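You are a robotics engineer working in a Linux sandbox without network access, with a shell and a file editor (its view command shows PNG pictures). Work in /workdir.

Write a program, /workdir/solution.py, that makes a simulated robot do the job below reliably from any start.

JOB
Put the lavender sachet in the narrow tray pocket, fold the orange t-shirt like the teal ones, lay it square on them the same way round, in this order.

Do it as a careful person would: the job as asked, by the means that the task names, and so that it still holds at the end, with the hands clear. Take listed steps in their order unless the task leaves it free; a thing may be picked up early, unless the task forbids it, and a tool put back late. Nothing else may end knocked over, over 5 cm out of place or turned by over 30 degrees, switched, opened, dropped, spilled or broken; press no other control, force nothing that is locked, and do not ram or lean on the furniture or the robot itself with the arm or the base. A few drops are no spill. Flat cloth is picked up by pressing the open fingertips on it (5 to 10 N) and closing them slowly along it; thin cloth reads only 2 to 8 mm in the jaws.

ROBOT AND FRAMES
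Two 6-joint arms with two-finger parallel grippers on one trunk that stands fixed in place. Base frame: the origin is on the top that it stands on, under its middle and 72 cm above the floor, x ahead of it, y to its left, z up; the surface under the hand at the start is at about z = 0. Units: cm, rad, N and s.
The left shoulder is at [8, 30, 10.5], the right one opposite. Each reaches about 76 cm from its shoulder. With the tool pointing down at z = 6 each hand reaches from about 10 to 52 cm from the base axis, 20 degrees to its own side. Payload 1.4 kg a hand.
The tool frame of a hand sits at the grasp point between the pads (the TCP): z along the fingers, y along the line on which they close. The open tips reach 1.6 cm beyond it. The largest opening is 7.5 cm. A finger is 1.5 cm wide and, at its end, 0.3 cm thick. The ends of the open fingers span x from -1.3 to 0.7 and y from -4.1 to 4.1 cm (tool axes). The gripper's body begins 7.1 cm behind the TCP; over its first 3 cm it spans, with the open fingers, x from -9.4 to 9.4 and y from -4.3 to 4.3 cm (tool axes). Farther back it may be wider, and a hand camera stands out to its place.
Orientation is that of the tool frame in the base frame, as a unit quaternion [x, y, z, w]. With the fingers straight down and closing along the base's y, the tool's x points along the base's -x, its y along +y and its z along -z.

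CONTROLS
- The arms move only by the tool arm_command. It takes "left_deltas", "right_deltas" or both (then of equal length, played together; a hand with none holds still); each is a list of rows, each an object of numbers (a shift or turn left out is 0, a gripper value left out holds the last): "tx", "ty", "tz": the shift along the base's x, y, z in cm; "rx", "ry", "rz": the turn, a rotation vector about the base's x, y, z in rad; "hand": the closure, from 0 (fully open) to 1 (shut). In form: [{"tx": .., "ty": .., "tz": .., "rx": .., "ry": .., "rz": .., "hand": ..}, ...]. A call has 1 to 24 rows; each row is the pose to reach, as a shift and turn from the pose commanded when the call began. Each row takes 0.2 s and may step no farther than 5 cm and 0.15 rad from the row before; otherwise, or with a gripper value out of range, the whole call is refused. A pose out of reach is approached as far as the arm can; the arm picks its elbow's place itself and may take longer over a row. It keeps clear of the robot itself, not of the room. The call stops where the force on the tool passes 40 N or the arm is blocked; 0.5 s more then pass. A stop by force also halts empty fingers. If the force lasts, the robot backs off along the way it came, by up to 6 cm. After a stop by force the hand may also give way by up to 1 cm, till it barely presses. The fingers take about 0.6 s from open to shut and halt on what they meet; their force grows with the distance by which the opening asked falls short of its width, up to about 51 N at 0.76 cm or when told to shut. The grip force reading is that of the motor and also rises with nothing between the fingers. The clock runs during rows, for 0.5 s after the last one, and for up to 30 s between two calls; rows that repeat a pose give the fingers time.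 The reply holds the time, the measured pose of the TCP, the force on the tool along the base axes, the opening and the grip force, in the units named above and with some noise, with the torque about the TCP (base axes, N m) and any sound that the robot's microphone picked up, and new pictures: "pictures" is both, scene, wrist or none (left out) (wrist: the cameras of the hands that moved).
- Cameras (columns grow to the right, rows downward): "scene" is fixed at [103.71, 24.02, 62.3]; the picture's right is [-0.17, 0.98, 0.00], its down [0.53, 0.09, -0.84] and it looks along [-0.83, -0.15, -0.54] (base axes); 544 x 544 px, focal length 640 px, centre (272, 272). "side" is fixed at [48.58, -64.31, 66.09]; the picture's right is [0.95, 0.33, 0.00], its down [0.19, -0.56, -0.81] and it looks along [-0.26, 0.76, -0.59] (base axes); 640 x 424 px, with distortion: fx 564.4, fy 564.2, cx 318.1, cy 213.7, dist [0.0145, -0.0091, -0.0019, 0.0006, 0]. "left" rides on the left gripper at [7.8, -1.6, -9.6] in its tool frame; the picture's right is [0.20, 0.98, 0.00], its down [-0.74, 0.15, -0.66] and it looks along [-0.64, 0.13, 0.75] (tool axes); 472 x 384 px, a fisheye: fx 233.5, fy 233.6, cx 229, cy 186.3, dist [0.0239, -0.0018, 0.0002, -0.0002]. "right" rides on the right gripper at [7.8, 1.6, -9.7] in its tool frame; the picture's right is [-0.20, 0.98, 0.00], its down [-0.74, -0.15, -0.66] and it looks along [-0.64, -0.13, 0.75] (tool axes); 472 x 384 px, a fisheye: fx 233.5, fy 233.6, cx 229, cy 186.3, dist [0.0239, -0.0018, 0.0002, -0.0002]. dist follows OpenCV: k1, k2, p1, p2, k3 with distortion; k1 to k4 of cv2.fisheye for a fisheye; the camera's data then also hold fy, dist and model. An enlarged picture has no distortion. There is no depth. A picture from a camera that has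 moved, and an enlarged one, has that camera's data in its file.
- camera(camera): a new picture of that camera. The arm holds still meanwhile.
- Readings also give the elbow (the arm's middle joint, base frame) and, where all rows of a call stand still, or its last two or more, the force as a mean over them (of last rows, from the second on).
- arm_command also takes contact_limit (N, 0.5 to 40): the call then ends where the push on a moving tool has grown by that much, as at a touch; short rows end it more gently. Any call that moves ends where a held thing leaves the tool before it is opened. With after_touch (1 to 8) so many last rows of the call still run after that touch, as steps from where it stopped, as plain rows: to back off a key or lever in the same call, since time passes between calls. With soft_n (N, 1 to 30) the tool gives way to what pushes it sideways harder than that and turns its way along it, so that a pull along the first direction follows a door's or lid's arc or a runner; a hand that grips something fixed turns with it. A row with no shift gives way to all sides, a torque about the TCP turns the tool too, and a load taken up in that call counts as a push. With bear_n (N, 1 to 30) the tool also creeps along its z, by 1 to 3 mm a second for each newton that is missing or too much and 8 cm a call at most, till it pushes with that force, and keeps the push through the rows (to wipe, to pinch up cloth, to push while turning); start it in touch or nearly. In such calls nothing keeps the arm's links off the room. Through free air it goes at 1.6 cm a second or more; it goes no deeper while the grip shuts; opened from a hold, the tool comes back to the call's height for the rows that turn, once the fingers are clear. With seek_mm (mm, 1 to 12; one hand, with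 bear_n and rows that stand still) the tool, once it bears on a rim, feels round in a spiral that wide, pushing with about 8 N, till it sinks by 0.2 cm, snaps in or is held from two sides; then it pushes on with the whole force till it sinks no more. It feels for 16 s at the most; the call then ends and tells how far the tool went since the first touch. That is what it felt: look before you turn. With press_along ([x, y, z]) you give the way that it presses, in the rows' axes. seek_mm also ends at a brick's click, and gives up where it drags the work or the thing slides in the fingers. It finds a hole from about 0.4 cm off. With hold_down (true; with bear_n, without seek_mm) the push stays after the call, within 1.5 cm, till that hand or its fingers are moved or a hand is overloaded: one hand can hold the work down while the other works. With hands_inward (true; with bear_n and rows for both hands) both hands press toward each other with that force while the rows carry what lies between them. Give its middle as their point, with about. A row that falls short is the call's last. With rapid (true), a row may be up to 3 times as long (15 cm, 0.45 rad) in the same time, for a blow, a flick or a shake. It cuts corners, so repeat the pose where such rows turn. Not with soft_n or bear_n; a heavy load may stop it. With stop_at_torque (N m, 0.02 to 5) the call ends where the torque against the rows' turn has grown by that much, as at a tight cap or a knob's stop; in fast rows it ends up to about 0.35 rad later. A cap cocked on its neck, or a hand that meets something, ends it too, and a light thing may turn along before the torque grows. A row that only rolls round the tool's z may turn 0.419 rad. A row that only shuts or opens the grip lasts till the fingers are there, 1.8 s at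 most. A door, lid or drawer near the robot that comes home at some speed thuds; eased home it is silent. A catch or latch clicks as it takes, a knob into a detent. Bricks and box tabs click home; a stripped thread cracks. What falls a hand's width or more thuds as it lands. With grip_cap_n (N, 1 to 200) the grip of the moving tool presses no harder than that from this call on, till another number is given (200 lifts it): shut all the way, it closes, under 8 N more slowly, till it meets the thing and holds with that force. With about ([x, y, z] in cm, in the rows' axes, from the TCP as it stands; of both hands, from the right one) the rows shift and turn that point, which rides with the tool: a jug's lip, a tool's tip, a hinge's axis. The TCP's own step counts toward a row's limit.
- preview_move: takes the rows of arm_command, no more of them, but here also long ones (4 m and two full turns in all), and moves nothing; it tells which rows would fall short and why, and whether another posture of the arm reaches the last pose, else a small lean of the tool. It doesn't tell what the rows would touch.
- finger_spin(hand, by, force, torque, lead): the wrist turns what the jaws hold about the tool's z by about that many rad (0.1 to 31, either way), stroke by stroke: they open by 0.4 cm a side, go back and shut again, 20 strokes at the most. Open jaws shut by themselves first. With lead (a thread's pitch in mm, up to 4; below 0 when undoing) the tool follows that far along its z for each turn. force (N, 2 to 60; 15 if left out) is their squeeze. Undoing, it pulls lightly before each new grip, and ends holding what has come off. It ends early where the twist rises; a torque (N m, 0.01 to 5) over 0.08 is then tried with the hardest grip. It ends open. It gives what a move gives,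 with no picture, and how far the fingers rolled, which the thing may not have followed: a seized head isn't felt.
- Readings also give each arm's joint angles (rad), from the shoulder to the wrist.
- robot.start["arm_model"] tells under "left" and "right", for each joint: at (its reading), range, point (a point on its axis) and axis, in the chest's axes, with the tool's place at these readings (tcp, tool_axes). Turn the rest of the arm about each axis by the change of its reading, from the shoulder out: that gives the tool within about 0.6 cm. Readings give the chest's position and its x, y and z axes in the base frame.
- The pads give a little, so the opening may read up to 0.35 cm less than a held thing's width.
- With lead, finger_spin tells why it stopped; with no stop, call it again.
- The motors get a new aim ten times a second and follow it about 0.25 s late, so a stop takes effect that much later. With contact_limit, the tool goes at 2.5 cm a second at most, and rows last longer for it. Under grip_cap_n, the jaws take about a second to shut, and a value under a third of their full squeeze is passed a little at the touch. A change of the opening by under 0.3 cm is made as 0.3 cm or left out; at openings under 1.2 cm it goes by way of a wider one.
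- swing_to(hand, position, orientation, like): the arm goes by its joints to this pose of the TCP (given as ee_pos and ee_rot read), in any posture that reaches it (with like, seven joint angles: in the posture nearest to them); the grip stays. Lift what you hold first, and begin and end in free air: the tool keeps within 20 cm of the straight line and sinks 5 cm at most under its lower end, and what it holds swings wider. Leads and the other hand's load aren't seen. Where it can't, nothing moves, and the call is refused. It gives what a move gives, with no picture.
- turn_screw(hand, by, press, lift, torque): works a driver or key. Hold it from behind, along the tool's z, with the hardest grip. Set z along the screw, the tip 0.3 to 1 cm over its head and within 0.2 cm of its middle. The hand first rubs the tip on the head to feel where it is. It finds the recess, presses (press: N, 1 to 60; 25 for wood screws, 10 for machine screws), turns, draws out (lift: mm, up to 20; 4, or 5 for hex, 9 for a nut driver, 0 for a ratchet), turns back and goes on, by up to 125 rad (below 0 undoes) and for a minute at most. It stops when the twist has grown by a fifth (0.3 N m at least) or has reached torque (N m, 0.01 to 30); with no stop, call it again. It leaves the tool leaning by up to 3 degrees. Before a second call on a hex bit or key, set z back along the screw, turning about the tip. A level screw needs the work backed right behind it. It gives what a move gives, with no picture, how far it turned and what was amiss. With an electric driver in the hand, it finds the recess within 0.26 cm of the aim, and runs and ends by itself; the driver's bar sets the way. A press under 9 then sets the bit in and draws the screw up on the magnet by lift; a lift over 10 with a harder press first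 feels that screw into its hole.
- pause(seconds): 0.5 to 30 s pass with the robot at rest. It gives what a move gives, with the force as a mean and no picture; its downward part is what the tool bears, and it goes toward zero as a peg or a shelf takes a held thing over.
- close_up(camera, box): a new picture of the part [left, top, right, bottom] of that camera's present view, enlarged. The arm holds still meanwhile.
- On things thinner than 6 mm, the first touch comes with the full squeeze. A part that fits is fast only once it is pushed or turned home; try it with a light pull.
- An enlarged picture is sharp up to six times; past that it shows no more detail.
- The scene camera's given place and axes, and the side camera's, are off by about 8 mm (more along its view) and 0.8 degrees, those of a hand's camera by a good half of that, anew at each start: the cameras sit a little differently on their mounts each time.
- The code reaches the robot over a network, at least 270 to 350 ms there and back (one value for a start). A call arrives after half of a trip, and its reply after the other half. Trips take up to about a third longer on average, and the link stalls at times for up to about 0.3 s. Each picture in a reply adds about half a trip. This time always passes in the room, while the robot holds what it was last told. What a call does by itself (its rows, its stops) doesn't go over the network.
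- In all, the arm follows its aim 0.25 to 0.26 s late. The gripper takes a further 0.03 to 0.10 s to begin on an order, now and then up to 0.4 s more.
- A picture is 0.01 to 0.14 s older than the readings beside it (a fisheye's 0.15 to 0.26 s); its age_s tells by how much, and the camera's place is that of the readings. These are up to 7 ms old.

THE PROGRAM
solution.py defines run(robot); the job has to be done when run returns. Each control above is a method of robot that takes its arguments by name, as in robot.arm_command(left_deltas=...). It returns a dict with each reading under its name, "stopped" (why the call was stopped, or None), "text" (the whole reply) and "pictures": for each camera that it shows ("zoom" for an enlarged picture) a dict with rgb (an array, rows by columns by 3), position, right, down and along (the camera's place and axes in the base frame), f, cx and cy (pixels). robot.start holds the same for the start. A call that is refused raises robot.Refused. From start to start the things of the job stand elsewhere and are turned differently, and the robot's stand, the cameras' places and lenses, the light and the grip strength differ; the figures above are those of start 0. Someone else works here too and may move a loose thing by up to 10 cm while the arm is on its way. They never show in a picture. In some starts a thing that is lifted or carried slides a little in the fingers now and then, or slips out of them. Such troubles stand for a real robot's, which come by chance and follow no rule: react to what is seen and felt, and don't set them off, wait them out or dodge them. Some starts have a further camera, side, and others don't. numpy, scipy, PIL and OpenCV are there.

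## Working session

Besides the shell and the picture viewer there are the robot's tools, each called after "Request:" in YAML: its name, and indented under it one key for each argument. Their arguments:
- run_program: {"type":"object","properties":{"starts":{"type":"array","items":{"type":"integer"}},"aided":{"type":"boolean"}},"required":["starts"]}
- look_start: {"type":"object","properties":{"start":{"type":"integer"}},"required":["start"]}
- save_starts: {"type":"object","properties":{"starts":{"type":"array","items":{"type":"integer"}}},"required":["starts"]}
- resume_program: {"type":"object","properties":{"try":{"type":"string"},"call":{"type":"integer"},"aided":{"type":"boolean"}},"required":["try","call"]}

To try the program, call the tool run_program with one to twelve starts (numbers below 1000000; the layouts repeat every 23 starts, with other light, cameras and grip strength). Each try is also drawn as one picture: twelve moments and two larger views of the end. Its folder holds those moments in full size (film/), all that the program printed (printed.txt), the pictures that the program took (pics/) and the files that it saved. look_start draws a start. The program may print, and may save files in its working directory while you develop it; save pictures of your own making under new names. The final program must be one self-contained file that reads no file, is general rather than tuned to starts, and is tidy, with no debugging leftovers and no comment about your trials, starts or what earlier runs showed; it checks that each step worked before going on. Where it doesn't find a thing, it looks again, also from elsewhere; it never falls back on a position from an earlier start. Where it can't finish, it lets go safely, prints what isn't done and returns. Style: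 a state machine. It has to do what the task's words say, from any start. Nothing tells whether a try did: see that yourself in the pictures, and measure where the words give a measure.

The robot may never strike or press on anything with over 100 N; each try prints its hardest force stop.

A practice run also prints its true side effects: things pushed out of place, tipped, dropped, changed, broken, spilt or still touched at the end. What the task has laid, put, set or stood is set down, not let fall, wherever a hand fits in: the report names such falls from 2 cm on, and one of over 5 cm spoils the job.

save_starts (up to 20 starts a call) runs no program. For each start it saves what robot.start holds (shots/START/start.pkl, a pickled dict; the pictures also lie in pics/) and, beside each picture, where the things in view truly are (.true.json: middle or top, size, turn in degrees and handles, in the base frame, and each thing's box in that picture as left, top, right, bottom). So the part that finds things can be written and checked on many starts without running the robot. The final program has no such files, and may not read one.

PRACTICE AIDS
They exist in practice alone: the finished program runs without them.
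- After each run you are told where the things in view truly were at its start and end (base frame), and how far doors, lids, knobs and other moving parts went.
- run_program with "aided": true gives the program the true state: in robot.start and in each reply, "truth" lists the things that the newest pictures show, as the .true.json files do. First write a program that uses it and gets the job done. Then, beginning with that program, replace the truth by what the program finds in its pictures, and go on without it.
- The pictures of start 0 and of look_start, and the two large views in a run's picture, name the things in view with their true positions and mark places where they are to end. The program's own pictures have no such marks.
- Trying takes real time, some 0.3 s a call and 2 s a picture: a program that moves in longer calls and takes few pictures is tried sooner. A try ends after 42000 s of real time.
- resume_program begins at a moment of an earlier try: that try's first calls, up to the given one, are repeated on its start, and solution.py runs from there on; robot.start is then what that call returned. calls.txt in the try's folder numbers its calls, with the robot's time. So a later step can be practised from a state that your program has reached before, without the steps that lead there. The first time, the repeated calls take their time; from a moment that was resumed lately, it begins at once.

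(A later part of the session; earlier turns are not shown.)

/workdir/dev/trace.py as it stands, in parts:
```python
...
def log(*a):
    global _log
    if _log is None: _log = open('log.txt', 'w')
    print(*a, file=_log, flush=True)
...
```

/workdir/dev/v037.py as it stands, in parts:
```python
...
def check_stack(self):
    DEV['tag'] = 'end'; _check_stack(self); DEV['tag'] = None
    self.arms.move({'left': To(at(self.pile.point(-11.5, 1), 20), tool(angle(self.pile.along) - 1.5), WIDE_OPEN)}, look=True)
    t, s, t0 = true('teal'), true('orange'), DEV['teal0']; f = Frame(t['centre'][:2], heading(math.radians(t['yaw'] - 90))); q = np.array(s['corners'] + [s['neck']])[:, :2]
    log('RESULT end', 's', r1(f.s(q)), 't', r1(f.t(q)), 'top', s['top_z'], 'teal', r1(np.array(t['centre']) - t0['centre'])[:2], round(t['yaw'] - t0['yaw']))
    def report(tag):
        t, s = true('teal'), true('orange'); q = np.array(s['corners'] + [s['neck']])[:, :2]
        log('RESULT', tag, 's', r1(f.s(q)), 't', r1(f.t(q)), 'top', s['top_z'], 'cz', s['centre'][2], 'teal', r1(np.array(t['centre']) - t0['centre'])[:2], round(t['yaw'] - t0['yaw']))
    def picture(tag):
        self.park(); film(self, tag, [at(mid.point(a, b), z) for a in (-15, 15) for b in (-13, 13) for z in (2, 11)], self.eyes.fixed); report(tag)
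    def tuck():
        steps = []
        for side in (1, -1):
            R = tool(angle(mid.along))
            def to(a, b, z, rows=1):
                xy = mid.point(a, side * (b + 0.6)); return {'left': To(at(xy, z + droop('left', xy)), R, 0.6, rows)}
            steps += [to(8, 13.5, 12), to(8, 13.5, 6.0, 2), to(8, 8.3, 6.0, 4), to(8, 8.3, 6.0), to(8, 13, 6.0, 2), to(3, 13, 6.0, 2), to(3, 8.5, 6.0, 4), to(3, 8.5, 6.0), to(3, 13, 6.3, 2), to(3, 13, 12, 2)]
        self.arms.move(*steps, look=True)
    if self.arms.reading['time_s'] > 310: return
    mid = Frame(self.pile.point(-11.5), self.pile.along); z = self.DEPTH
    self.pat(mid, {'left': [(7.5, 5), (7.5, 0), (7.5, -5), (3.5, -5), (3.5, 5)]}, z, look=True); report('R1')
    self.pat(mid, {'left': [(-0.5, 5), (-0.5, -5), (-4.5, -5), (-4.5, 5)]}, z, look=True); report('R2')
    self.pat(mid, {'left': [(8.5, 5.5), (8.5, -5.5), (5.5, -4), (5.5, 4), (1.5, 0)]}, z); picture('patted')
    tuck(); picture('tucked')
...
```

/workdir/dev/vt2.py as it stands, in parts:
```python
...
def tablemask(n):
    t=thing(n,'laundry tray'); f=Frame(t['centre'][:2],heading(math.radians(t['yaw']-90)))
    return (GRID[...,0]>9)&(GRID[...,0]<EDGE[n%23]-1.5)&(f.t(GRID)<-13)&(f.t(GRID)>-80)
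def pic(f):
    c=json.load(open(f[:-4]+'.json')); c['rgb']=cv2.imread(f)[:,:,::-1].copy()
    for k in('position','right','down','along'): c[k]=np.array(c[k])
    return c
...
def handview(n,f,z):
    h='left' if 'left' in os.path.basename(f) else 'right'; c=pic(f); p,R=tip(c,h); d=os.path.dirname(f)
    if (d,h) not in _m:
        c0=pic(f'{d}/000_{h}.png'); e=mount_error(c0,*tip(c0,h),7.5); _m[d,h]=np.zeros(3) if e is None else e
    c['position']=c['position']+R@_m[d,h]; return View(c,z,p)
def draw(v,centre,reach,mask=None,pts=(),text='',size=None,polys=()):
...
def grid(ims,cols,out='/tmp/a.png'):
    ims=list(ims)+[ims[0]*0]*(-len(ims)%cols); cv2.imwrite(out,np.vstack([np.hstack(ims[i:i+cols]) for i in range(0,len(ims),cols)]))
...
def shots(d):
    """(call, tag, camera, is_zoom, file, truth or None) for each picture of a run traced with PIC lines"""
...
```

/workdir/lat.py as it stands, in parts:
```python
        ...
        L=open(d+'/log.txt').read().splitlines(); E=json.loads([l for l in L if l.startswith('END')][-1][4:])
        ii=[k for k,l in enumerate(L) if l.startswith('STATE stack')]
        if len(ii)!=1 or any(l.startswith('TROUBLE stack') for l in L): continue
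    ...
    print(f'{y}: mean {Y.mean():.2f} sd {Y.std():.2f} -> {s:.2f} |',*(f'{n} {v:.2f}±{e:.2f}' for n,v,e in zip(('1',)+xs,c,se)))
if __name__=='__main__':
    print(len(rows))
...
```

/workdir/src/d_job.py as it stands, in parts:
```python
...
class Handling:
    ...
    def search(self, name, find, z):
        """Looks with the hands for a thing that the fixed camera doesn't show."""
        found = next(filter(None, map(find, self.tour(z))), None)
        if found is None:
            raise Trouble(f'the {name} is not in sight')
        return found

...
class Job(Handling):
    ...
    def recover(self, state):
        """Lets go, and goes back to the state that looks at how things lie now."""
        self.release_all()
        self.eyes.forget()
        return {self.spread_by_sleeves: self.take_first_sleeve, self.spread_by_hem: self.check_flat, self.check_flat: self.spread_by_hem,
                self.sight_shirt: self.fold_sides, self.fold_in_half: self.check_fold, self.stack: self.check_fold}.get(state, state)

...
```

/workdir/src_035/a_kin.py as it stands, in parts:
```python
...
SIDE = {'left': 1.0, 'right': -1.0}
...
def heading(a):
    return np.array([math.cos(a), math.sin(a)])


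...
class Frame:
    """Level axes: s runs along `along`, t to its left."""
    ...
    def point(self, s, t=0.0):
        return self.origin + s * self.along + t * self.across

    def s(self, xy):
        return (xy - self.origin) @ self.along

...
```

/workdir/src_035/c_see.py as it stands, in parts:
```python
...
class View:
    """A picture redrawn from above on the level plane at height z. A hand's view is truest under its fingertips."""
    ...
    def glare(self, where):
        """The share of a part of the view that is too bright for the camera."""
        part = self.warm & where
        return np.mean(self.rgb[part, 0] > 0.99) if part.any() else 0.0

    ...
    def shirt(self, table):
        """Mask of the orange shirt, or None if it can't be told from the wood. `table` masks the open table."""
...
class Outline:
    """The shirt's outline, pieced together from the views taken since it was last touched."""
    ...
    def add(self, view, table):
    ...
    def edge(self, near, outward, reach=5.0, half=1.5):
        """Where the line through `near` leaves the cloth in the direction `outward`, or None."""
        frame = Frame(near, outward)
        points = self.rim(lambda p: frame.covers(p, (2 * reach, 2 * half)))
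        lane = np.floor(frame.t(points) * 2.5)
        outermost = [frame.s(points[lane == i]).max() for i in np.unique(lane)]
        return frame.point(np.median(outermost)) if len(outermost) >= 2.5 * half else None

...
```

View /tmp/a.png

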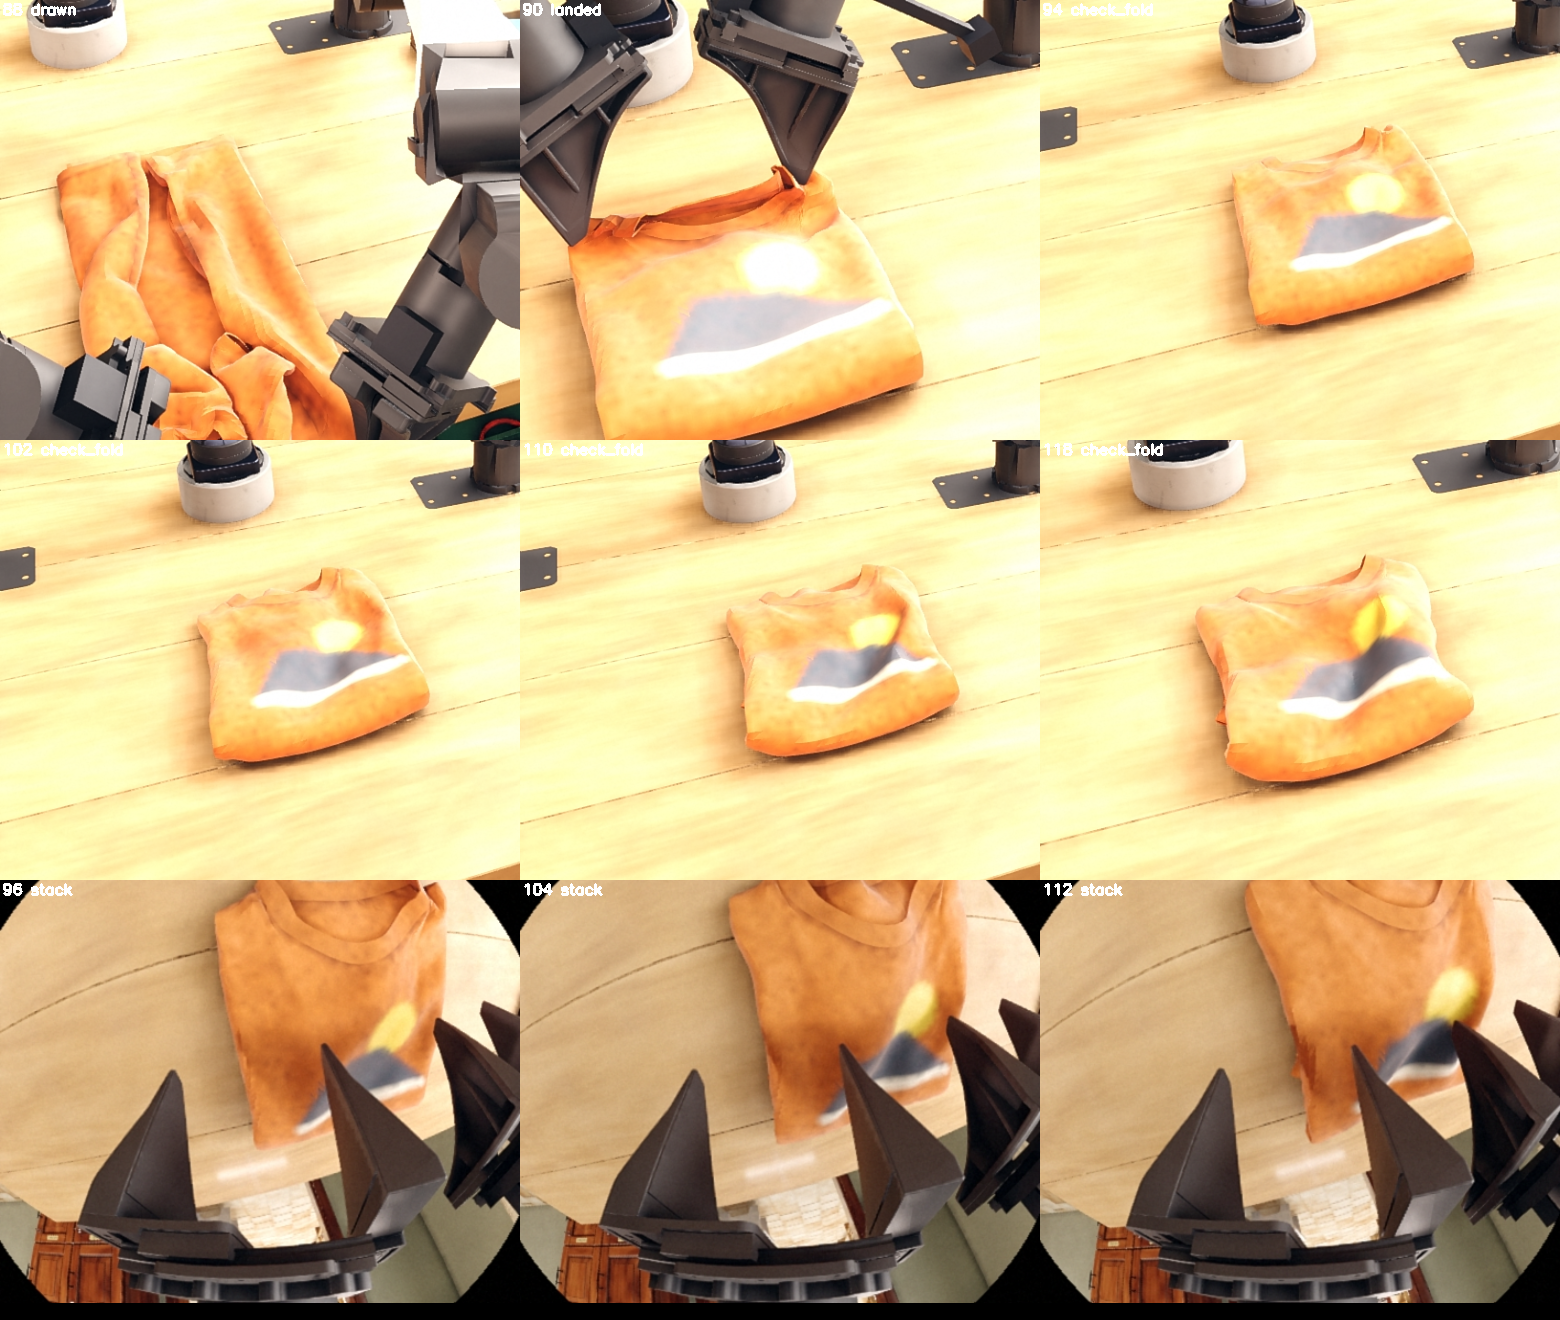

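```bash
cd /workdir && cat src/c_see.py
```

```text
# ---------------------------------------------------------------- vision

SCALE = 5
CORNER = np.array([0.0, -60.0])
GRID = CORNER + np.moveaxis(np.mgrid[:76 * SCALE, :124 * SCALE], 0, -1) / SCALE


def project(picture, points):
    """Pixels of base-frame points."""
    d = (points - picture['position']).astype(np.float32)
    x, y, z = (d @ np.float32(picture[axis]) for axis in ('right', 'down', 'along'))
    if picture.get('model') == 'fisheye':
        r, k = np.hypot(x, y), picture['dist']
        t = np.arctan2(r, z)
        scale = t * (1 + k[0] * t ** 2 + k[1] * t ** 4) / np.maximum(r, 1e-6)
    else:
        scale = 1 / np.maximum(z, 1e-3)
    return np.stack([picture['cx'] + picture['f'] * scale * x, picture['cy'] + picture['f'] * scale * y], -1).astype(np.float32)


def disc(radius):
    return cv2.getStructuringElement(cv2.MORPH_ELLIPSE, (2 * radius + 1,) * 2)


def opened(mask, radius):
    return cv2.morphologyEx(mask.astype(np.uint8), cv2.MORPH_OPEN, disc(radius)) > 0


def closed(mask, radius):
    return cv2.morphologyEx(mask.astype(np.uint8), cv2.MORPH_CLOSE, disc(radius)) > 0


def grown(mask, radius):
    return cv2.dilate(mask.astype(np.uint8), disc(radius)) > 0


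def largest(mask):
    count, labels, sizes, _ = cv2.connectedComponentsWithStats(mask.astype(np.uint8))
    return labels == 1 + sizes[1:, cv2.CC_STAT_AREA].argmax() if count > 1 else np.zeros(mask.shape, bool)


def area(mask):
    return mask.sum() / SCALE ** 2


def cells(mask, z):
    """The base-frame points of a mask's cells at height z; None for no mask."""
    return None if mask is None else np.insert(GRID[mask], 2, z, 1)


def sample(values, frame, s, t):
    """Values of the grid at places in a frame."""
    indices = (frame.point(s[..., None], t[..., None]) - CORNER) * SCALE
    return cv2.remap(np.float32(values), np.float32(indices[..., ::-1]), None, cv2.INTER_LINEAR)


def mount_error(picture, p, R, opening):
    """How far a hand's camera sits from its reading, in tool axes, judged by the fingertips. None if they don't show."""
    depth, across = np.mgrid[-30:31, -20:21] * 0.05
    width, weight = 0.14 + 0.27 * np.maximum(depth, 0), 1 / (0.6 + abs(depth))
    finger = weight * ((depth > 0) & (abs(across) < width - 0.05))
    around = weight * ((depth > -0.45) & (abs(across) < width + 0.4) & ((depth < -0.05) | (abs(across) > width + 0.05)))
    wedge = np.float32(around / around.sum() - finger / finger.sum())
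    brightness = np.log(np.float32(picture['rgb'][..., 0]) + 25)
    camera = R.T @ (picture['position'] - p)
    z, y = np.mgrid[3.6:-4:-0.05, -3:3:0.05]
    normal, offset, inner = 0.02 * np.eye(3), np.zeros(3), np.s_[:-35, 22:-22]
    for side in (-1, 1):
        tip = np.array([0.3, side * (opening / 2 + 0.2), 0.0])
        plane = tip + np.stack([0 * z, y, z], -1)
        patch = cv2.remap(brightness, project(picture, p + plane @ R.T), None, cv2.INTER_LINEAR)
        score = cv2.filter2D(patch, -1, wedge)[inner]
        best = np.unravel_index(score.argmax(), score.shape)
        if score[best] < 0.25:
            return None
        ray = unit(plane[inner][best] - camera)
        across_ray = np.eye(3) - np.outer(ray, ray)
        normal, offset = normal + across_ray, offset + across_ray @ (tip - camera)
    error = np.linalg.solve(normal, offset)
    return error if norm(error) < 2.5 else None


class View:
    """A picture redrawn from above on the level plane at height z. A hand's view is truest under its fingertips."""

    def __init__(self, picture, z, fingertips=None):
        self.camera, self.z = picture['position'], z
        pixels = project(picture, np.dstack([GRID, np.full(GRID.shape[:2], z)]))
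        self.seen = ((pixels > 1) & (pixels < np.array(picture['rgb'].shape[1::-1]) - 2)).all(-1)
        self.distance = np.full(GRID.shape[:2], 15.0)
        if fingertips is not None:
            self.distance = norm(GRID - fingertips[:2])
            self.seen &= self.distance < 30
        if picture.get('model') == 'fisheye':
            self.seen &= norm(pixels - [picture['cx'], picture['cy']]) < 1.05 * picture['f']
        smooth = cv2.GaussianBlur(np.float32(picture['rgb']) / 255, (0, 0), 0.7)
        self.rgb = cv2.remap(smooth, pixels, None, cv2.INTER_LINEAR)
        self.light, self.red, self.yellow = np.moveaxis(cv2.cvtColor(self.rgb, cv2.COLOR_RGB2Lab), -1, 0)
        self.warm = self.seen & (self.yellow > 6) & (self.light > 20) & (self.red > -10)

    def glare(self, where):
        """The share of a part of the view that is too bright for the camera."""
        part = self.warm & where
        return np.mean(self.rgb[part, 0] > 0.99) if part.any() else 0.0

    def patch(self, colour, least_area):
        """The largest patch in which `colour` is positive, or None."""
        mask = largest(closed(opened(self.seen & (colour > 0), 1), 5))
        return ndimage.binary_fill_holes(mask) if area(mask) > least_area else None

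    def sachet(self):
        """Frame along the lavender sachet, or None."""
        wood = np.median(self.yellow[self.warm]) if self.warm.any() else 20.0
        purple = np.minimum(self.red - 5, 0.5 * self.red - self.yellow - 12)
        core = self.patch(purple, 5)
        if core is None:
            return None
        cool = np.minimum(0.3 * (wood - 20), 3) + 0.3 * self.red - self.yellow
        lit = grown(core, 12) & (self.light > 0.5 * np.median(self.light[core]))
        mask = self.patch(np.where(lit, np.minimum(cool, self.red - 2), -1), 12)
        if mask is None or area(mask) > 60:
            return None
        centre, (a, b), degrees = cv2.minAreaRect(np.float32(GRID[opened(mask, 2)]))
        return Frame(centre, heading(math.radians(degrees + 90 * (a < b))))

    def pile(self):
        """Frame at the middle of the teal pile's far edge, pointing away from the robot, or None."""
        mask = self.patch(-self.red - 0.2 * self.yellow - 7, 80)
        if mask is None:
            return None
        points = GRID[mask]
        cut = grown(~self.seen, 2)[mask]
        frame = Frame(points.mean(0), [1, 0])
        for _ in range(3):
            s, t = frame.s(points), frame.t(points)
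            far = np.median([s[abs(t - lane) < 0.3].max(initial=-99) for lane in np.arange(-4, 4.1, 0.5)])
            rows = [(row - far, abs(s - row) < 0.25) for row in far - np.arange(3.5, 20.0, 0.5)]
            middles = [(row, (t[on].max() + t[on].min()) / 2) for row, on in rows
                       if on.any() and not cut[on].any() and np.ptp(t[on]) > 14]
            if len(middles) < 8:
                return None
            slope, offset = np.polyfit(*np.transpose(middles), 1)
            frame = Frame(frame.point(far, offset), frame.along + slope * frame.across)
        return frame

    def pocket(self, guess):
        """Frame across the tray's pocket, fitted to its two long walls, or None. Their tops are lighter than their insides."""
        s, t = np.mgrid[-6:6.01:0.1, -9:9.01:0.4]
        light = np.where(self.seen, np.log(self.light + 8), np.nan)
        width, best, found = 58, 0.1, None
        shifts = s[width // 2 + 2:-width // 2 - 2, 0]
        for swerve in np.arange(-0.15, 0.151, 0.01):
            frame = Frame(guess.origin, guess.along + swerve * guess.across)
            patch = sample(light, frame, s, t)
            rise = np.nan_to_num(np.clip(patch[4:] - patch[:-4], -0.15, 0.15)).mean(1)
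            near, far = -rise[:-width], rise[width:]
            score = np.minimum(near + far, 3 * np.minimum(near, far) + 0.05) * (abs(shifts) < 2.2)
            if score.max() > best:
                best, found = score.max(), Frame(frame.point(shifts[score.argmax()]), frame.along)
        return found

    def table_edge(self, y):
        """The x at which the table top ends around this y, or else the farthest x in sight."""
        strip = abs(GRID[0, :, 1] - y) < 14
        light, seen = np.log(self.light[:, strip] + 5), self.seen[:, strip]
        for row in range(47 * SCALE, len(GRID) - SCALE):
            columns = seen[row + SCALE]
            if columns.sum() < 3 * SCALE:
                break
            before, after = np.median(light[row - 6:row, columns], 0), light[row + 1:row + SCALE, columns].max(0)
            if np.median(before - after) > 0.1:
                break
        return GRID[row, 0, 0]

    def shirt(self, table):
        """Mask of the orange shirt, or None if it can't be told from the wood. `table` masks the open table."""
        if area(self.warm & table) < 60:
            return None
        bright = np.percentile(self.light[self.warm & table], 70)
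        clipped = np.clip(2 * self.glare(table) - 0.7, 0, 1)
        tone = cv2.GaussianBlur((1 - 0.8 * clipped) * self.red + (0.15 + 0.65 * clipped) * self.yellow, (0, 0), 0.8)
        values = tone[self.warm & table & (self.light > 0.65 * bright)]
        wood, orange = np.percentile(values, [8, 98])
        for _ in range(6):
            limit = wood + max(0.42 * (orange - wood), 5.5)
            if area(values > limit) < 8:
                return None
            wood, orange = np.median(values[values <= limit]), np.median(values[values > limit])
        limit += 0.22 * clipped * (orange - wood)
        sure = opened(self.warm & (self.light > np.where(table, 0.25, 0.72) * bright) & (tone > limit), 1)
        sure &= largest(grown(sure & table, 6)) | ~table
        # Glare gives cloth and wood the same colour; there the cloth's shadow line decides.
        glare = self.rgb[..., 0] > 0.955 * np.percentile(self.rgb[..., 0][self.warm], 99.8)
        doubtful = grown(sure, 2) | (self.warm & grown(glare, 2) & grown(sure, 18))
        markers = np.where(sure, 2, np.where(doubtful, 0, 1)).astype(np.int32)
        cv2.watershed((self.rgb * 255).astype(np.uint8), markers)
        return ndimage.binary_fill_holes(largest(opened(closed(markers == 2, 2), 2)))


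class Outline:
    """The shirt's outline, pieced together from the views taken since it was last touched."""

    def __init__(self):
        self.cloth, self.seen = np.zeros((2, *GRID.shape[:2]), bool)
        self.distance = np.full(GRID.shape[:2], np.inf)

    def add(self, view, table):
        cloth = view.shirt(table)
        if cloth is None:
            return
        known = cloth | (view.seen & ~grown(table & opened(~view.warm, 2), 2))
        self.seen |= view.seen
        better = known & (view.distance <= self.distance)
        self.cloth[better], self.distance[better] = cloth[better], view.distance[better]

    def rim(self, wanted):
        """The best seen of the outline's points for which `wanted` holds."""
        bare = ~self.cloth & np.isfinite(self.distance)
        rim = largest(opened(self.cloth, 2)) & grown(opened(bare, 2), 2)
        points, distance = GRID[rim], self.distance[rim]
        keep = wanted(points)
        return points[keep & (distance < distance[keep].min() + 9)] if keep.any() else points[keep]

    def corner(self, outward, near, radius):
        """The point within `radius` of `near` that lies farthest outward, or None."""
        points = self.rim(lambda p: norm(p - near) < radius)
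        if len(points) < 10:
            return None
        reach = points @ outward
        return points[reach > reach.max() - 0.25].mean(0)

    def edge(self, near, outward, reach=5.0, half=1.5):
        """Where the line through `near` leaves the cloth in the direction `outward`, or None."""
        frame = Frame(near, outward)
        points = self.rim(lambda p: frame.covers(p, (2 * reach, 2 * half)))
        lane = np.floor(frame.t(points) * 2.5)
        outermost = [frame.s(points[lane == i]).max() for i in np.unique(lane)]
        return frame.point(np.median(outermost)) if len(outermost) >= 2.5 * half else None

    def middle(self, near=None, radius=4.0):
        """The middle of the cloth, or of its part around `near`."""
        points = GRID[largest(self.cloth)]
        if near is not None:
            points = points[norm(points - near) < radius]
        return points.mean(0) if len(points) else None


class Eyes:
    """Gives views from the newest pictures, with the cameras' places corrected by what has been seen."""

    def __init__(self, arms):
        self.arms, self.mount_errors, self.sightings = arms, {hand: [] for hand in HANDS}, []
        # Seen from the side or from behind, the arms hide the work, so the other fixed camera may be the better one.
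        askew = {name: abs(angle(-self.picture(name)['along'])) + handicap
                 for name, handicap in (('scene', 0.0), ('side', 0.5)) if name in arms.reading['pictures']}
        self.fixed = min(askew, key=askew.get)
        self.fixed_position, self.correction = self.picture(self.fixed)['position'], np.eye(3)
        for hand in HANDS:
            self.note_mount(hand)

    def picture(self, camera, points=None):
        """A camera's picture since the last move; with points, an enlarged one of them, exposed for that part alone."""
        robot, pictures, key = self.arms.robot, self.arms.reading['pictures'], camera if points is None else (camera, 'enlarged')
        if key not in pictures and points is None:
            pictures[key] = robot.camera(camera=camera)['pictures'][camera]
        elif key not in pictures:
            whole = self.picture(camera)
            pixels, size = project(whole, points), np.array(whole['rgb'].shape[1::-1])
            box = *np.clip(pixels.min(0), 0, size - 61), *np.clip(pixels.max(0), 60, size - 1)
            pictures[key] = robot.close_up(camera=camera, box=[int(v) for v in box])['pictures']['zoom']
        return pictures[key] | {name: np.array(pictures[key][name], float) for name in ('position', 'right', 'down', 'along')}

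    def forget(self):
        self.arms.reading['pictures'] = {}

    def note_mount(self, hand):
        error = mount_error(self.picture(hand), *self.arms.pose(hand), self.arms.width(hand)) if self.arms.jaws[hand] > 2 else None
        if error is not None:
            self.mount_errors[hand].append(error)

    def hand(self, hand, z, part=None):
        """The view from a hand, or an enlarged one of the part of the table that `part` masks."""
        if part is None:
            self.note_mount(hand)
        picture, (p, R) = self.picture(hand, cells(part, z)), self.arms.pose(hand)
        picture['position'] += R @ np.median(self.mount_errors[hand] or [np.zeros(3)], 0) - droop(hand, p) * UP
        return View(picture, z, p)

    def scene_turn(self):
        """The small turn of the fixed camera that best explains where the hands found what it showed."""
        seen, found, weights = map(np.array, zip(*self.sightings, *((axis, axis, 0.15) for axis in np.eye(3))))
        misfit = 0.0
        for _ in range(3):
            rotation = Rotation.align_vectors(found, seen, weights / (1 + (misfit / 0.03) ** 2))[0]
            misfit = norm(rotation.apply(seen) - found)
        return rotation.as_matrix()

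    def scene(self, z, part=None):
        """The view from the fixed camera, or an enlarged one of the part of the table that `part` masks."""
        self.correction = self.scene_turn()
        points = None if part is None else self.fixed_position + (cells(part, z) - self.fixed_position) @ self.correction
        picture = self.picture(self.fixed, points)
        return View(picture | {axis: self.correction @ picture[axis] for axis in ('right', 'down', 'along')}, z)

    def calibrate(self, seen, found, z, weight=1.0):
        """Takes a point at height z as the fixed camera last showed it and as a hand's camera found it."""
        seen, found = (at(xy, z) - self.fixed_position for xy in (seen, found))
        if norm(seen - found) < 7.0:
            self.sightings.append((unit(seen @ self.correction), unit(found), weight))
```

```bash
cd /workdir && cat > /tmp/p.py <<'E'
exec(open('/workdir/dev/vt2.py').read())
d='runs/037_start452'; n=452; S=shots(d); ims=[]
tm=tablemask(n)
for call,tag,cam,z,f,t in S:
    if call in (84,93,94,101,102):
        v=View(pic(f),1.3); m=v.shirt(tm)
        T=[x[5] for x in S if x[5] and x[0]>=call][0]
        ims.append(draw(v,np.array([33,2]),24,mask=m,text=f'{call} glare {v.glare(tm):.2f}',size=480,polys=[(T['corners'],(0,255,0))]))
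    if call in (96,104) :
        v=handview(n,f,0.8); m=v.shirt(tm); T=[x[5] for x in S if x[5] and x[0]<=call][-1]
        ims.append(draw(v,np.array([33,2]),24,mask=m,text=f'{call} {cam}',size=480,polys=[(T['corners'],(0,255,0))]))
grid(ims,3)
E
python /tmp/p.py; grep -n "CAL\|half_width\|GRIP" runs/037_start452/log.txt | cut -c1-170 | head -50
```

```text
13:  CAL [40.2, 40.7] moved [-2.7, 3.9] w 1.0 
22:  CAL [45.5, 23.3] moved [-0.5, 0.7] w 0.5 
44:  GRIP left [26.8, 6.3] moved [0.6, -0.1] corner2 scene_err [-2.1, 0.7] wrist_err [-1.5, 0.7] yaw -148 z [0.0, 0.0, -1.0]
53:  GRIP right [28.6, 0.0] moved [0.9, 1.1] corner3 scene_err [-0.9, -2.0] wrist_err [0.0, -0.9] yaw 136 z [0.0, -0.0, -1.0]
65:  GRIP left [32.9, 20.1] moved [1.0, -0.2] corner1 scene_err [-1.0, -1.0] wrist_err [-0.0, -1.2] yaw 13 z [-0.0, 0.0, -1.0]
66:  GRIP right [27.1, -6.8] moved [2.0, 1.1] corner0 scene_err [-2.1, -1.8] wrist_err [-0.2, -0.7] yaw -40 z [-0.0, 0.0, -1.0]
68:  CAL [31.9, 20.3] moved [1.0, -0.2] w 1.0 corner1 wrist_err [-0.5, 0.7]
69:  CAL [25.2, -7.9] moved [2.0, 1.1] w 1.0 corner0 wrist_err [-0.8, -2.6]
89:  CAL [12.6, 15.6] moved [-0.9, -0.0] w 4.0 corner1 wrist_err [-1.5, -1.4]
90:  CAL [12.8, -13.0] moved [-0.5, 1.3] w 4.0 corner0 wrist_err [-0.2, 0.6]
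95:  CAL [58.5, 4.2] moved [-2.0, 3.6] w 1.5 corner4 wrist_err [1.9, 4.3]
96:  CAL [57.0, -0.5] moved [-0.7, -1.8] w 1.5 corner4 wrist_err [1.8, -5.8]
110:  half_width left (4, 7) 16.7
113:  GRIP left [18.6, 18.0] moved [0.0, -1.1]  yaw 0 z [-0.0, -0.0, -1.0]
122:  half_width left (4, 7) 7.4
123:  half_width left (27, 30, 33) 18.2
126:  GRIP left [42.1, 19.8] moved [0.0, -0.9]  yaw 0 z [-0.0, -0.0, -1.0]
135:  half_width left (4, 7) 7.4
136:  half_width left (27, 30, 33) 7.9
137:  half_width right (4, 7) 16.4
140:  GRIP right [18.8, -12.7] moved [-0.0, 1.3]  yaw 0 z [-0.0, -0.0, -1.0]
149:  half_width left (4, 7) 7.2
150:  half_width left (27, 30, 33) 7.6
151:  half_width right (4, 7) 9.8
152:  half_width right (27, 30, 33) 20.0
155:  GRIP right [42.4, -14.8] moved [-0.0, 2.6]  yaw 0 z [-0.0, 0.0, -1.0]
164:  half_width left (4, 7) 7.2
165:  half_width left (27, 30, 33) 7.6
166:  half_width right (4, 7) 9.8
167:  half_width right (27, 30, 33) 9.9
174:  GRIP left [53.8, 9.5] moved [-0.2, -0.0]  yaw -56 z [0.25, -0.51, -0.82]
175:  GRIP right [52.1, -5.6] moved [-0.8, -0.0]  yaw 61 z [0.21, 0.53, -0.82]
199:  CAL [37.9, 45.0] moved [-0.7, -0.3] w 1.0 
204:  GRIP left [27.1, 9.7] moved [0.0, -0.5]  yaw 2 z [0.01, -0.2, -0.98]
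205:  GRIP right [27.7, -9.0] moved [0.0, 0.0]  yaw 2 z [-0.01, 0.2, -0.98]
222:  CAL [37.9, 45.0] moved [-0.6, -0.4] w 1.0 
227:  GRIP left [28.2, 9.6] moved [-0.0, -0.4]  yaw 0 z [-0.0, -0.2, -0.98]
228:  GRIP right [28.1, -8.1] moved [0.0, 0.0]  yaw 0 z [0.0, 0.2, -0.98]
245:  CAL [37.7, 45.0] moved [-0.5, -0.3] w 1.0 
250:  GRIP left [29.8, 10.4] moved [-0.0, -0.6]  yaw -3 z [-0.01, -0.2, -0.98]
251:  GRIP right [28.8, -7.4] moved [0.0, 0.0]  yaw -3 z [0.01, 0.2, -0.98]
268:  CAL [37.7, 45.0] moved [-0.5, -0.4] w 1.0 
273:  GRIP left [31.0, 12.6] moved [-0.0, 0.2]  yaw 1 z [0.0, -0.2, -0.98]
274:  GRIP right [31.2, -4.2] moved [0.0, 0.0]  yaw 1 z [-0.0, 0.2, -0.98]
```

View /tmp/a.png

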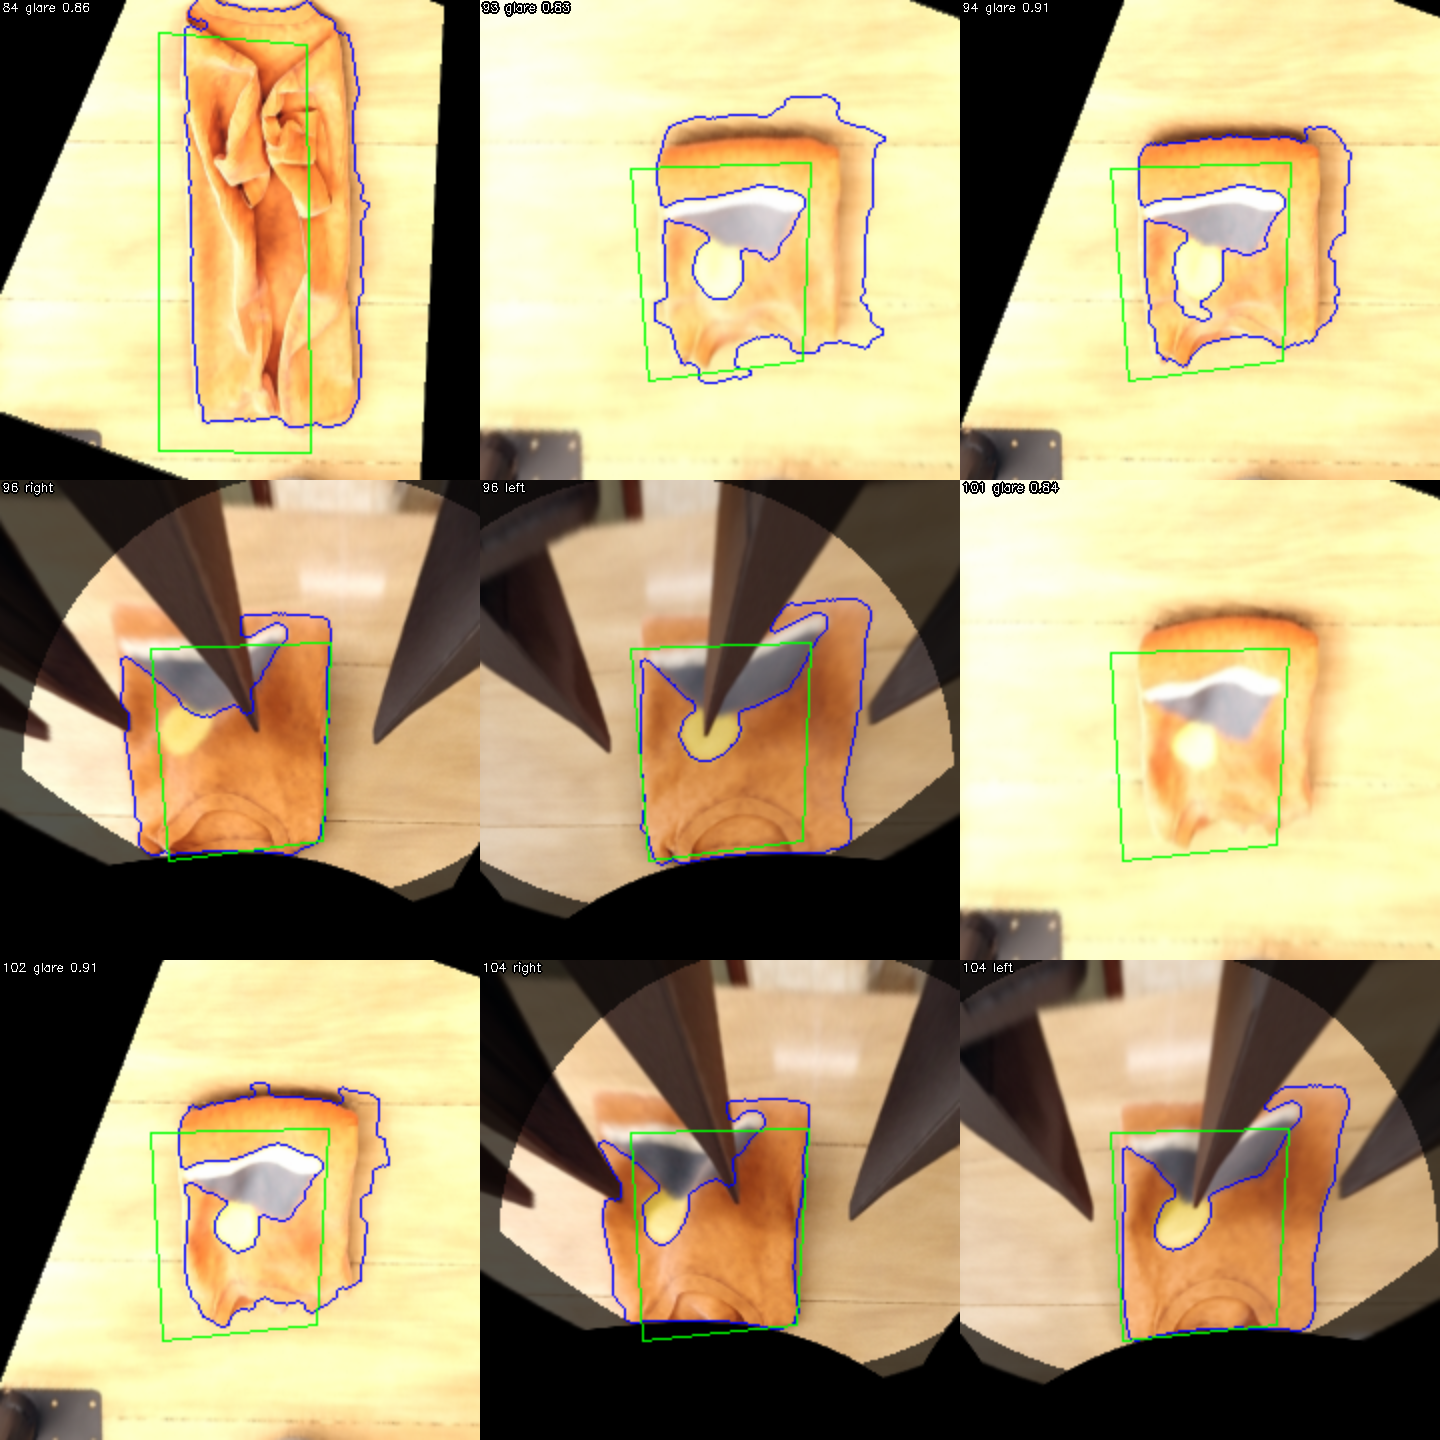

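```bash
cd /workdir && cat > ax.py <<'E'
exec(open('/workdir/dev/vt2.py').read())
import multiprocessing as mp
def one(d):
    n=int(d.split('start')[1])
    try: L=open(d+'/log.txt').read().splitlines()
    except: return
    i=[k for k,l in enumerate(L) if l.startswith('STATE stack')]
    if not i: return
    i=i[0]; fr=json.loads(L[i][L[i].index('['):]); F=Frame(fr[:2],heading(math.radians(fr[2])))
    ex=[json.loads(l[l.index('['):]) for l in L[i:i+16] if l.startswith('  extents')]
    S=shots(d); dr=[x[5] for x in S if x[1]=='drawn' and x[5]]; cf=[x[5] for x in S if x[1]=='check_fold' and x[5]]
    if not dr or not cf or len(ex)<2: return
    c=np.array(dr[0]['corners'])[:,:2]; hem=c[np.argsort(F.s(c))[:2]]; ht=np.sort(F.t(hem))
    held=(ex[1][0]+ex[1][1])/2
    pics=[x for x in S if x[1]=='stack' and not x[3]]; cr=[x for x in pics if x[2]=='right']
    if not cr: return
    call=cr[0][0]; w={}
    for x in pics:
        if x[0]==call:
            h=x[2]; o=Outline(); o.add(handview(n,x[4],0.8),tablemask(n)); out=SIDE[h]*F.across
            seen=F.point(held,ex[1][3] if h=='left' else ex[1][2]); e=o.edge(seen,out,5.0); w[h]=np.nan if e is None else F.t(e)
    c=np.array(cf[0]['corners'])[:,:2]; s,t=F.s(c),F.t(c); tr=[]
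    for sd in(-1,1):
        k=np.argsort(sd*t)[2:]; k=k[np.argsort(s[k])]; tr.append(np.interp(held,s[k],t[k]))
    E=[l for l in L if l.startswith('RESULT end')]; fin=[np.nan]*2
    if E:
        m=re.search(r' t (\[.*?\])',E[0]); t=np.array(json.loads(m[1]))[:4]; fin=[t.min(),t.max()]
    return d[5:],[*ht,ex[1][2],ex[1][3],w.get('right',np.nan),w.get('left',np.nan),*tr,ex[0][2],ex[0][3],*fin,held]
if __name__=='__main__':
    ds=[d for d in sorted(glob.glob('runs/03*_start*')) if d[5:8] in('030','031','032','033','036','037')]
    with mp.Pool(2) as P: R=[r for r in P.map(one,ds) if r]
    pickle.dump(R,open('/tmp/ax.pkl','wb'))
    print('run hemR hemL | sceneR sceneL | wristR wristL | trueR trueL | allR allL | finR finL')
    for k,v in R: print(k,' | '.join(f'{v[i]:5.1f} {v[i+1]:5.1f}' for i in range(0,12,2)))
E
OMP_NUM_THREADS=1 python ax.py
```

```text
run hemR hemL | sceneR sceneL | wristR wristL | trueR trueL | allR allL | finR finL
031_start322  -6.8   8.6 |  -9.2   9.1 |  -8.8   9.7 |  -8.2   7.3 |  -9.1  10.6 |  -9.0  11.2
031_start326  -6.7   8.8 |  -8.2   9.4 |  -8.3   9.6 |  -8.1   6.7 |  -9.2   9.4 |  -7.9   8.4
031_start327  -7.1   8.5 | -10.0   8.8 | -10.1   8.0 |  -9.2   7.1 |  -9.8   8.7 |  -8.4   9.1
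031_start328  -7.7   8.6 |  -8.7   8.3 |  -8.7   9.2 |  -8.8   6.3 |  -9.2   8.4 |  -8.7   7.5
031_start330  -9.0   9.7 |  -9.0  10.4 |   nan   9.6 |  -7.8   9.0 | -11.0  10.4 |  -9.2   9.9
031_start332  -7.0   8.1 |  -8.2   9.6 |  -7.5   9.4 |  -8.5   8.0 |  -8.4   9.9 |  -9.8   8.3
031_start333  -8.7   8.8 | -10.3   9.3 | -10.5   9.1 |  -9.1   7.7 | -10.8  10.0 |  -8.3  11.8
031_start334  -6.7   9.8 |  -9.7   9.7 |  -8.2   9.6 |  -8.5   8.6 |  -9.5  10.3 |  -9.2   9.5
031_start336  -6.8  10.4 |  -9.3   9.9 |  -8.7  10.0 |  -7.5  10.4 |  -9.9  10.1 |  -8.3   8.7
031_start339  -8.5   7.4 |  -9.2   9.0 |   nan   9.3 |  -9.1   7.9 |  -9.2   9.3 |  -9.9   8.9
031_start342  -7.1  10.0 | -11.0  10.2 | -11.1  10.1 |  -7.6   9.3 | -11.2  10.4 |  -7.7  11.2
032_start345  -4.8   9.4 | -10.5  10.1 | -10.5  10.6 |  -9.2   7.7 | -10.2  10.5 |  -8.1  11.7
032_start346  -7.0   8.3 | -10.8   8.4 | -10.7   7.8 |  -7.7   6.0 | -10.6   8.5 |  -7.3   9.1
032_start347  -7.4   9.0 |  -8.6  11.5 |  -8.8  11.3 |  -6.5  10.5 |  -8.8  11.3 |  -9.8   9.8
032_start352  -7.4   7.6 |  -9.0   9.0 |   nan   8.4 |  -9.1   7.5 |  -9.0   8.9 |  -9.4   8.5
032_start354  -7.8   7.2 |  -9.3   9.9 |   nan  10.5 |  -5.9   8.0 |  -9.2   9.3 |  -8.1   8.4
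032_start358  -7.1  10.1 | -10.5   9.5 | -10.1   9.8 |  -8.5   7.1 | -10.4   9.1 |  -8.3   8.0
032_start360  -7.6  11.0 |  -8.6  10.8 |  -7.8  10.2 |  -7.0  10.2 |  -8.6  10.7 | -10.5   8.3
032_start361  -7.2   9.4 |  -8.8  10.2 |   nan   9.4 |  -7.8   8.6 |  -8.8  10.3 |  -9.9   8.7
032_start364  -6.8  10.1 | -11.4  10.6 | -10.9  10.2 | -10.6   7.2 | -11.3  10.2 | -10.2   8.6
032_start366  -7.2  10.4 | -10.1  10.2 |  -9.9  10.1 |  -8.1   8.9 | -10.6  10.1 |  -8.9   9.6
033_start368  -9.1   6.6 | -10.1   8.1 |  -9.9   8.5 |  -9.7   6.6 | -11.0   9.4 |  -9.8  10.6
033_start371  -5.7  10.2 |  -8.9  10.9 |  -6.7  10.1 |  -7.0  10.2 |  -9.6  10.9 |  -8.4   9.9
033_start372  -7.5  10.9 |  -8.7  11.1 |  -8.3  11.1 |  -8.5  10.6 | -10.4  11.1 | -10.3  10.3
033_start373  -7.7   9.0 |  -9.5   9.5 |   nan   9.3 |  -7.4   9.3 | -10.1   9.7 | -10.2   9.8
033_start374  -7.4   8.7 |  -7.9  11.6 |  -7.9  11.9 |  -7.7   8.0 |  -9.7  12.5 | -10.5  10.2
033_start376  -9.2  12.3 |  -9.2  12.9 |  -8.8  12.4 |  -6.4  11.8 |  -9.8  12.8 | -10.0   9.1
033_start379 -10.2   7.4 |  -9.9   9.7 |  -9.8   9.1 | -10.5   8.8 | -10.5  12.3 | -10.4  12.6
033_start380  -7.3  10.3 |  -8.3  11.2 |  -7.7  11.3 |  -6.3  11.0 | -12.3  12.2 | -11.3  11.5
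033_start382  -8.4   7.6 |  -8.4   8.6 |  -8.6   8.4 |  -8.6   8.1 |  -9.2   8.8 |  -8.3  10.5
033_start385  -8.4   8.9 |  -7.7   9.7 |  -8.1   9.7 |  -7.9   9.4 |  -8.9  10.6 |  -6.1  10.2
033_start388  -7.7  10.0 |  -8.3   9.3 |  -8.7   9.5 |  -5.1   9.7 |  -9.1  10.2 |  -9.4  10.0
036_start416  -9.5   7.4 |  -9.2  10.4 |  -9.8   9.5 |  -7.6  10.1 |  -9.4  11.2 | -10.0   9.9
036_start436  -7.6   8.6 |  -7.6  10.8 |  -7.7  10.0 |  -6.4   9.5 |  -8.0  10.7 |  -9.1   8.6
037_start437  -7.9   8.5 |  -9.6   8.8 |  -9.4   9.1 |  -8.7   5.8 | -10.4   8.5 |  -8.9   8.7
037_start438  -5.3  10.7 |  -6.4  10.5 |  -6.2  11.3 |  -5.7   8.3 |  -8.6  10.9 |  -8.6   8.7
037_start442  -9.0   7.8 |  -9.2   8.8 |  -8.9   8.8 |  -8.8   6.0 |  -9.3   9.9 |  -9.5   8.3
037_start444  -7.3   7.1 | -11.0   7.3 |   nan   7.2 |  -9.5   6.6 | -10.8   8.8 |  -9.2  10.9
037_start446  -8.2   9.3 |  -8.8   9.2 |  -8.8   9.4 |  -8.0   8.6 |  -8.8   9.8 |  -9.3  10.2
037_start450  -9.6   7.8 | -10.3   9.6 | -10.0   9.7 |  -9.5   7.6 | -10.5   9.4 | -10.5   8.7
037_start452  -6.6   9.6 | -10.4   8.8 |  -8.0   8.3 |  -8.0   8.3 | -11.8   8.8 |   nan   nan
037_start453  -6.5   7.7 | -10.3   8.3 |  -9.3   8.2 |  -8.6   6.8 | -10.8   8.6 |  -9.6   9.2
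037_start454  -6.4   9.3 |  -8.9   9.6 |   nan   9.3 |  -9.9   7.2 | -10.0  10.3 | -10.7  10.4
037_start455  -6.1   9.4 |  -7.8  10.0 |  -8.0   9.9 |  -7.9   8.3 |  -8.4  10.5 |  -9.3   8.7
037_start456  -7.6   8.2 | -10.7   9.4 |  -9.9   8.5 | -10.9   7.5 | -10.5  10.0 | -10.4   8.7
037_start458  -8.8   7.2 |  -9.2  10.7 |  -9.2  10.2 |  -8.8  10.1 |  -9.5  10.5 | -10.8   8.6
```

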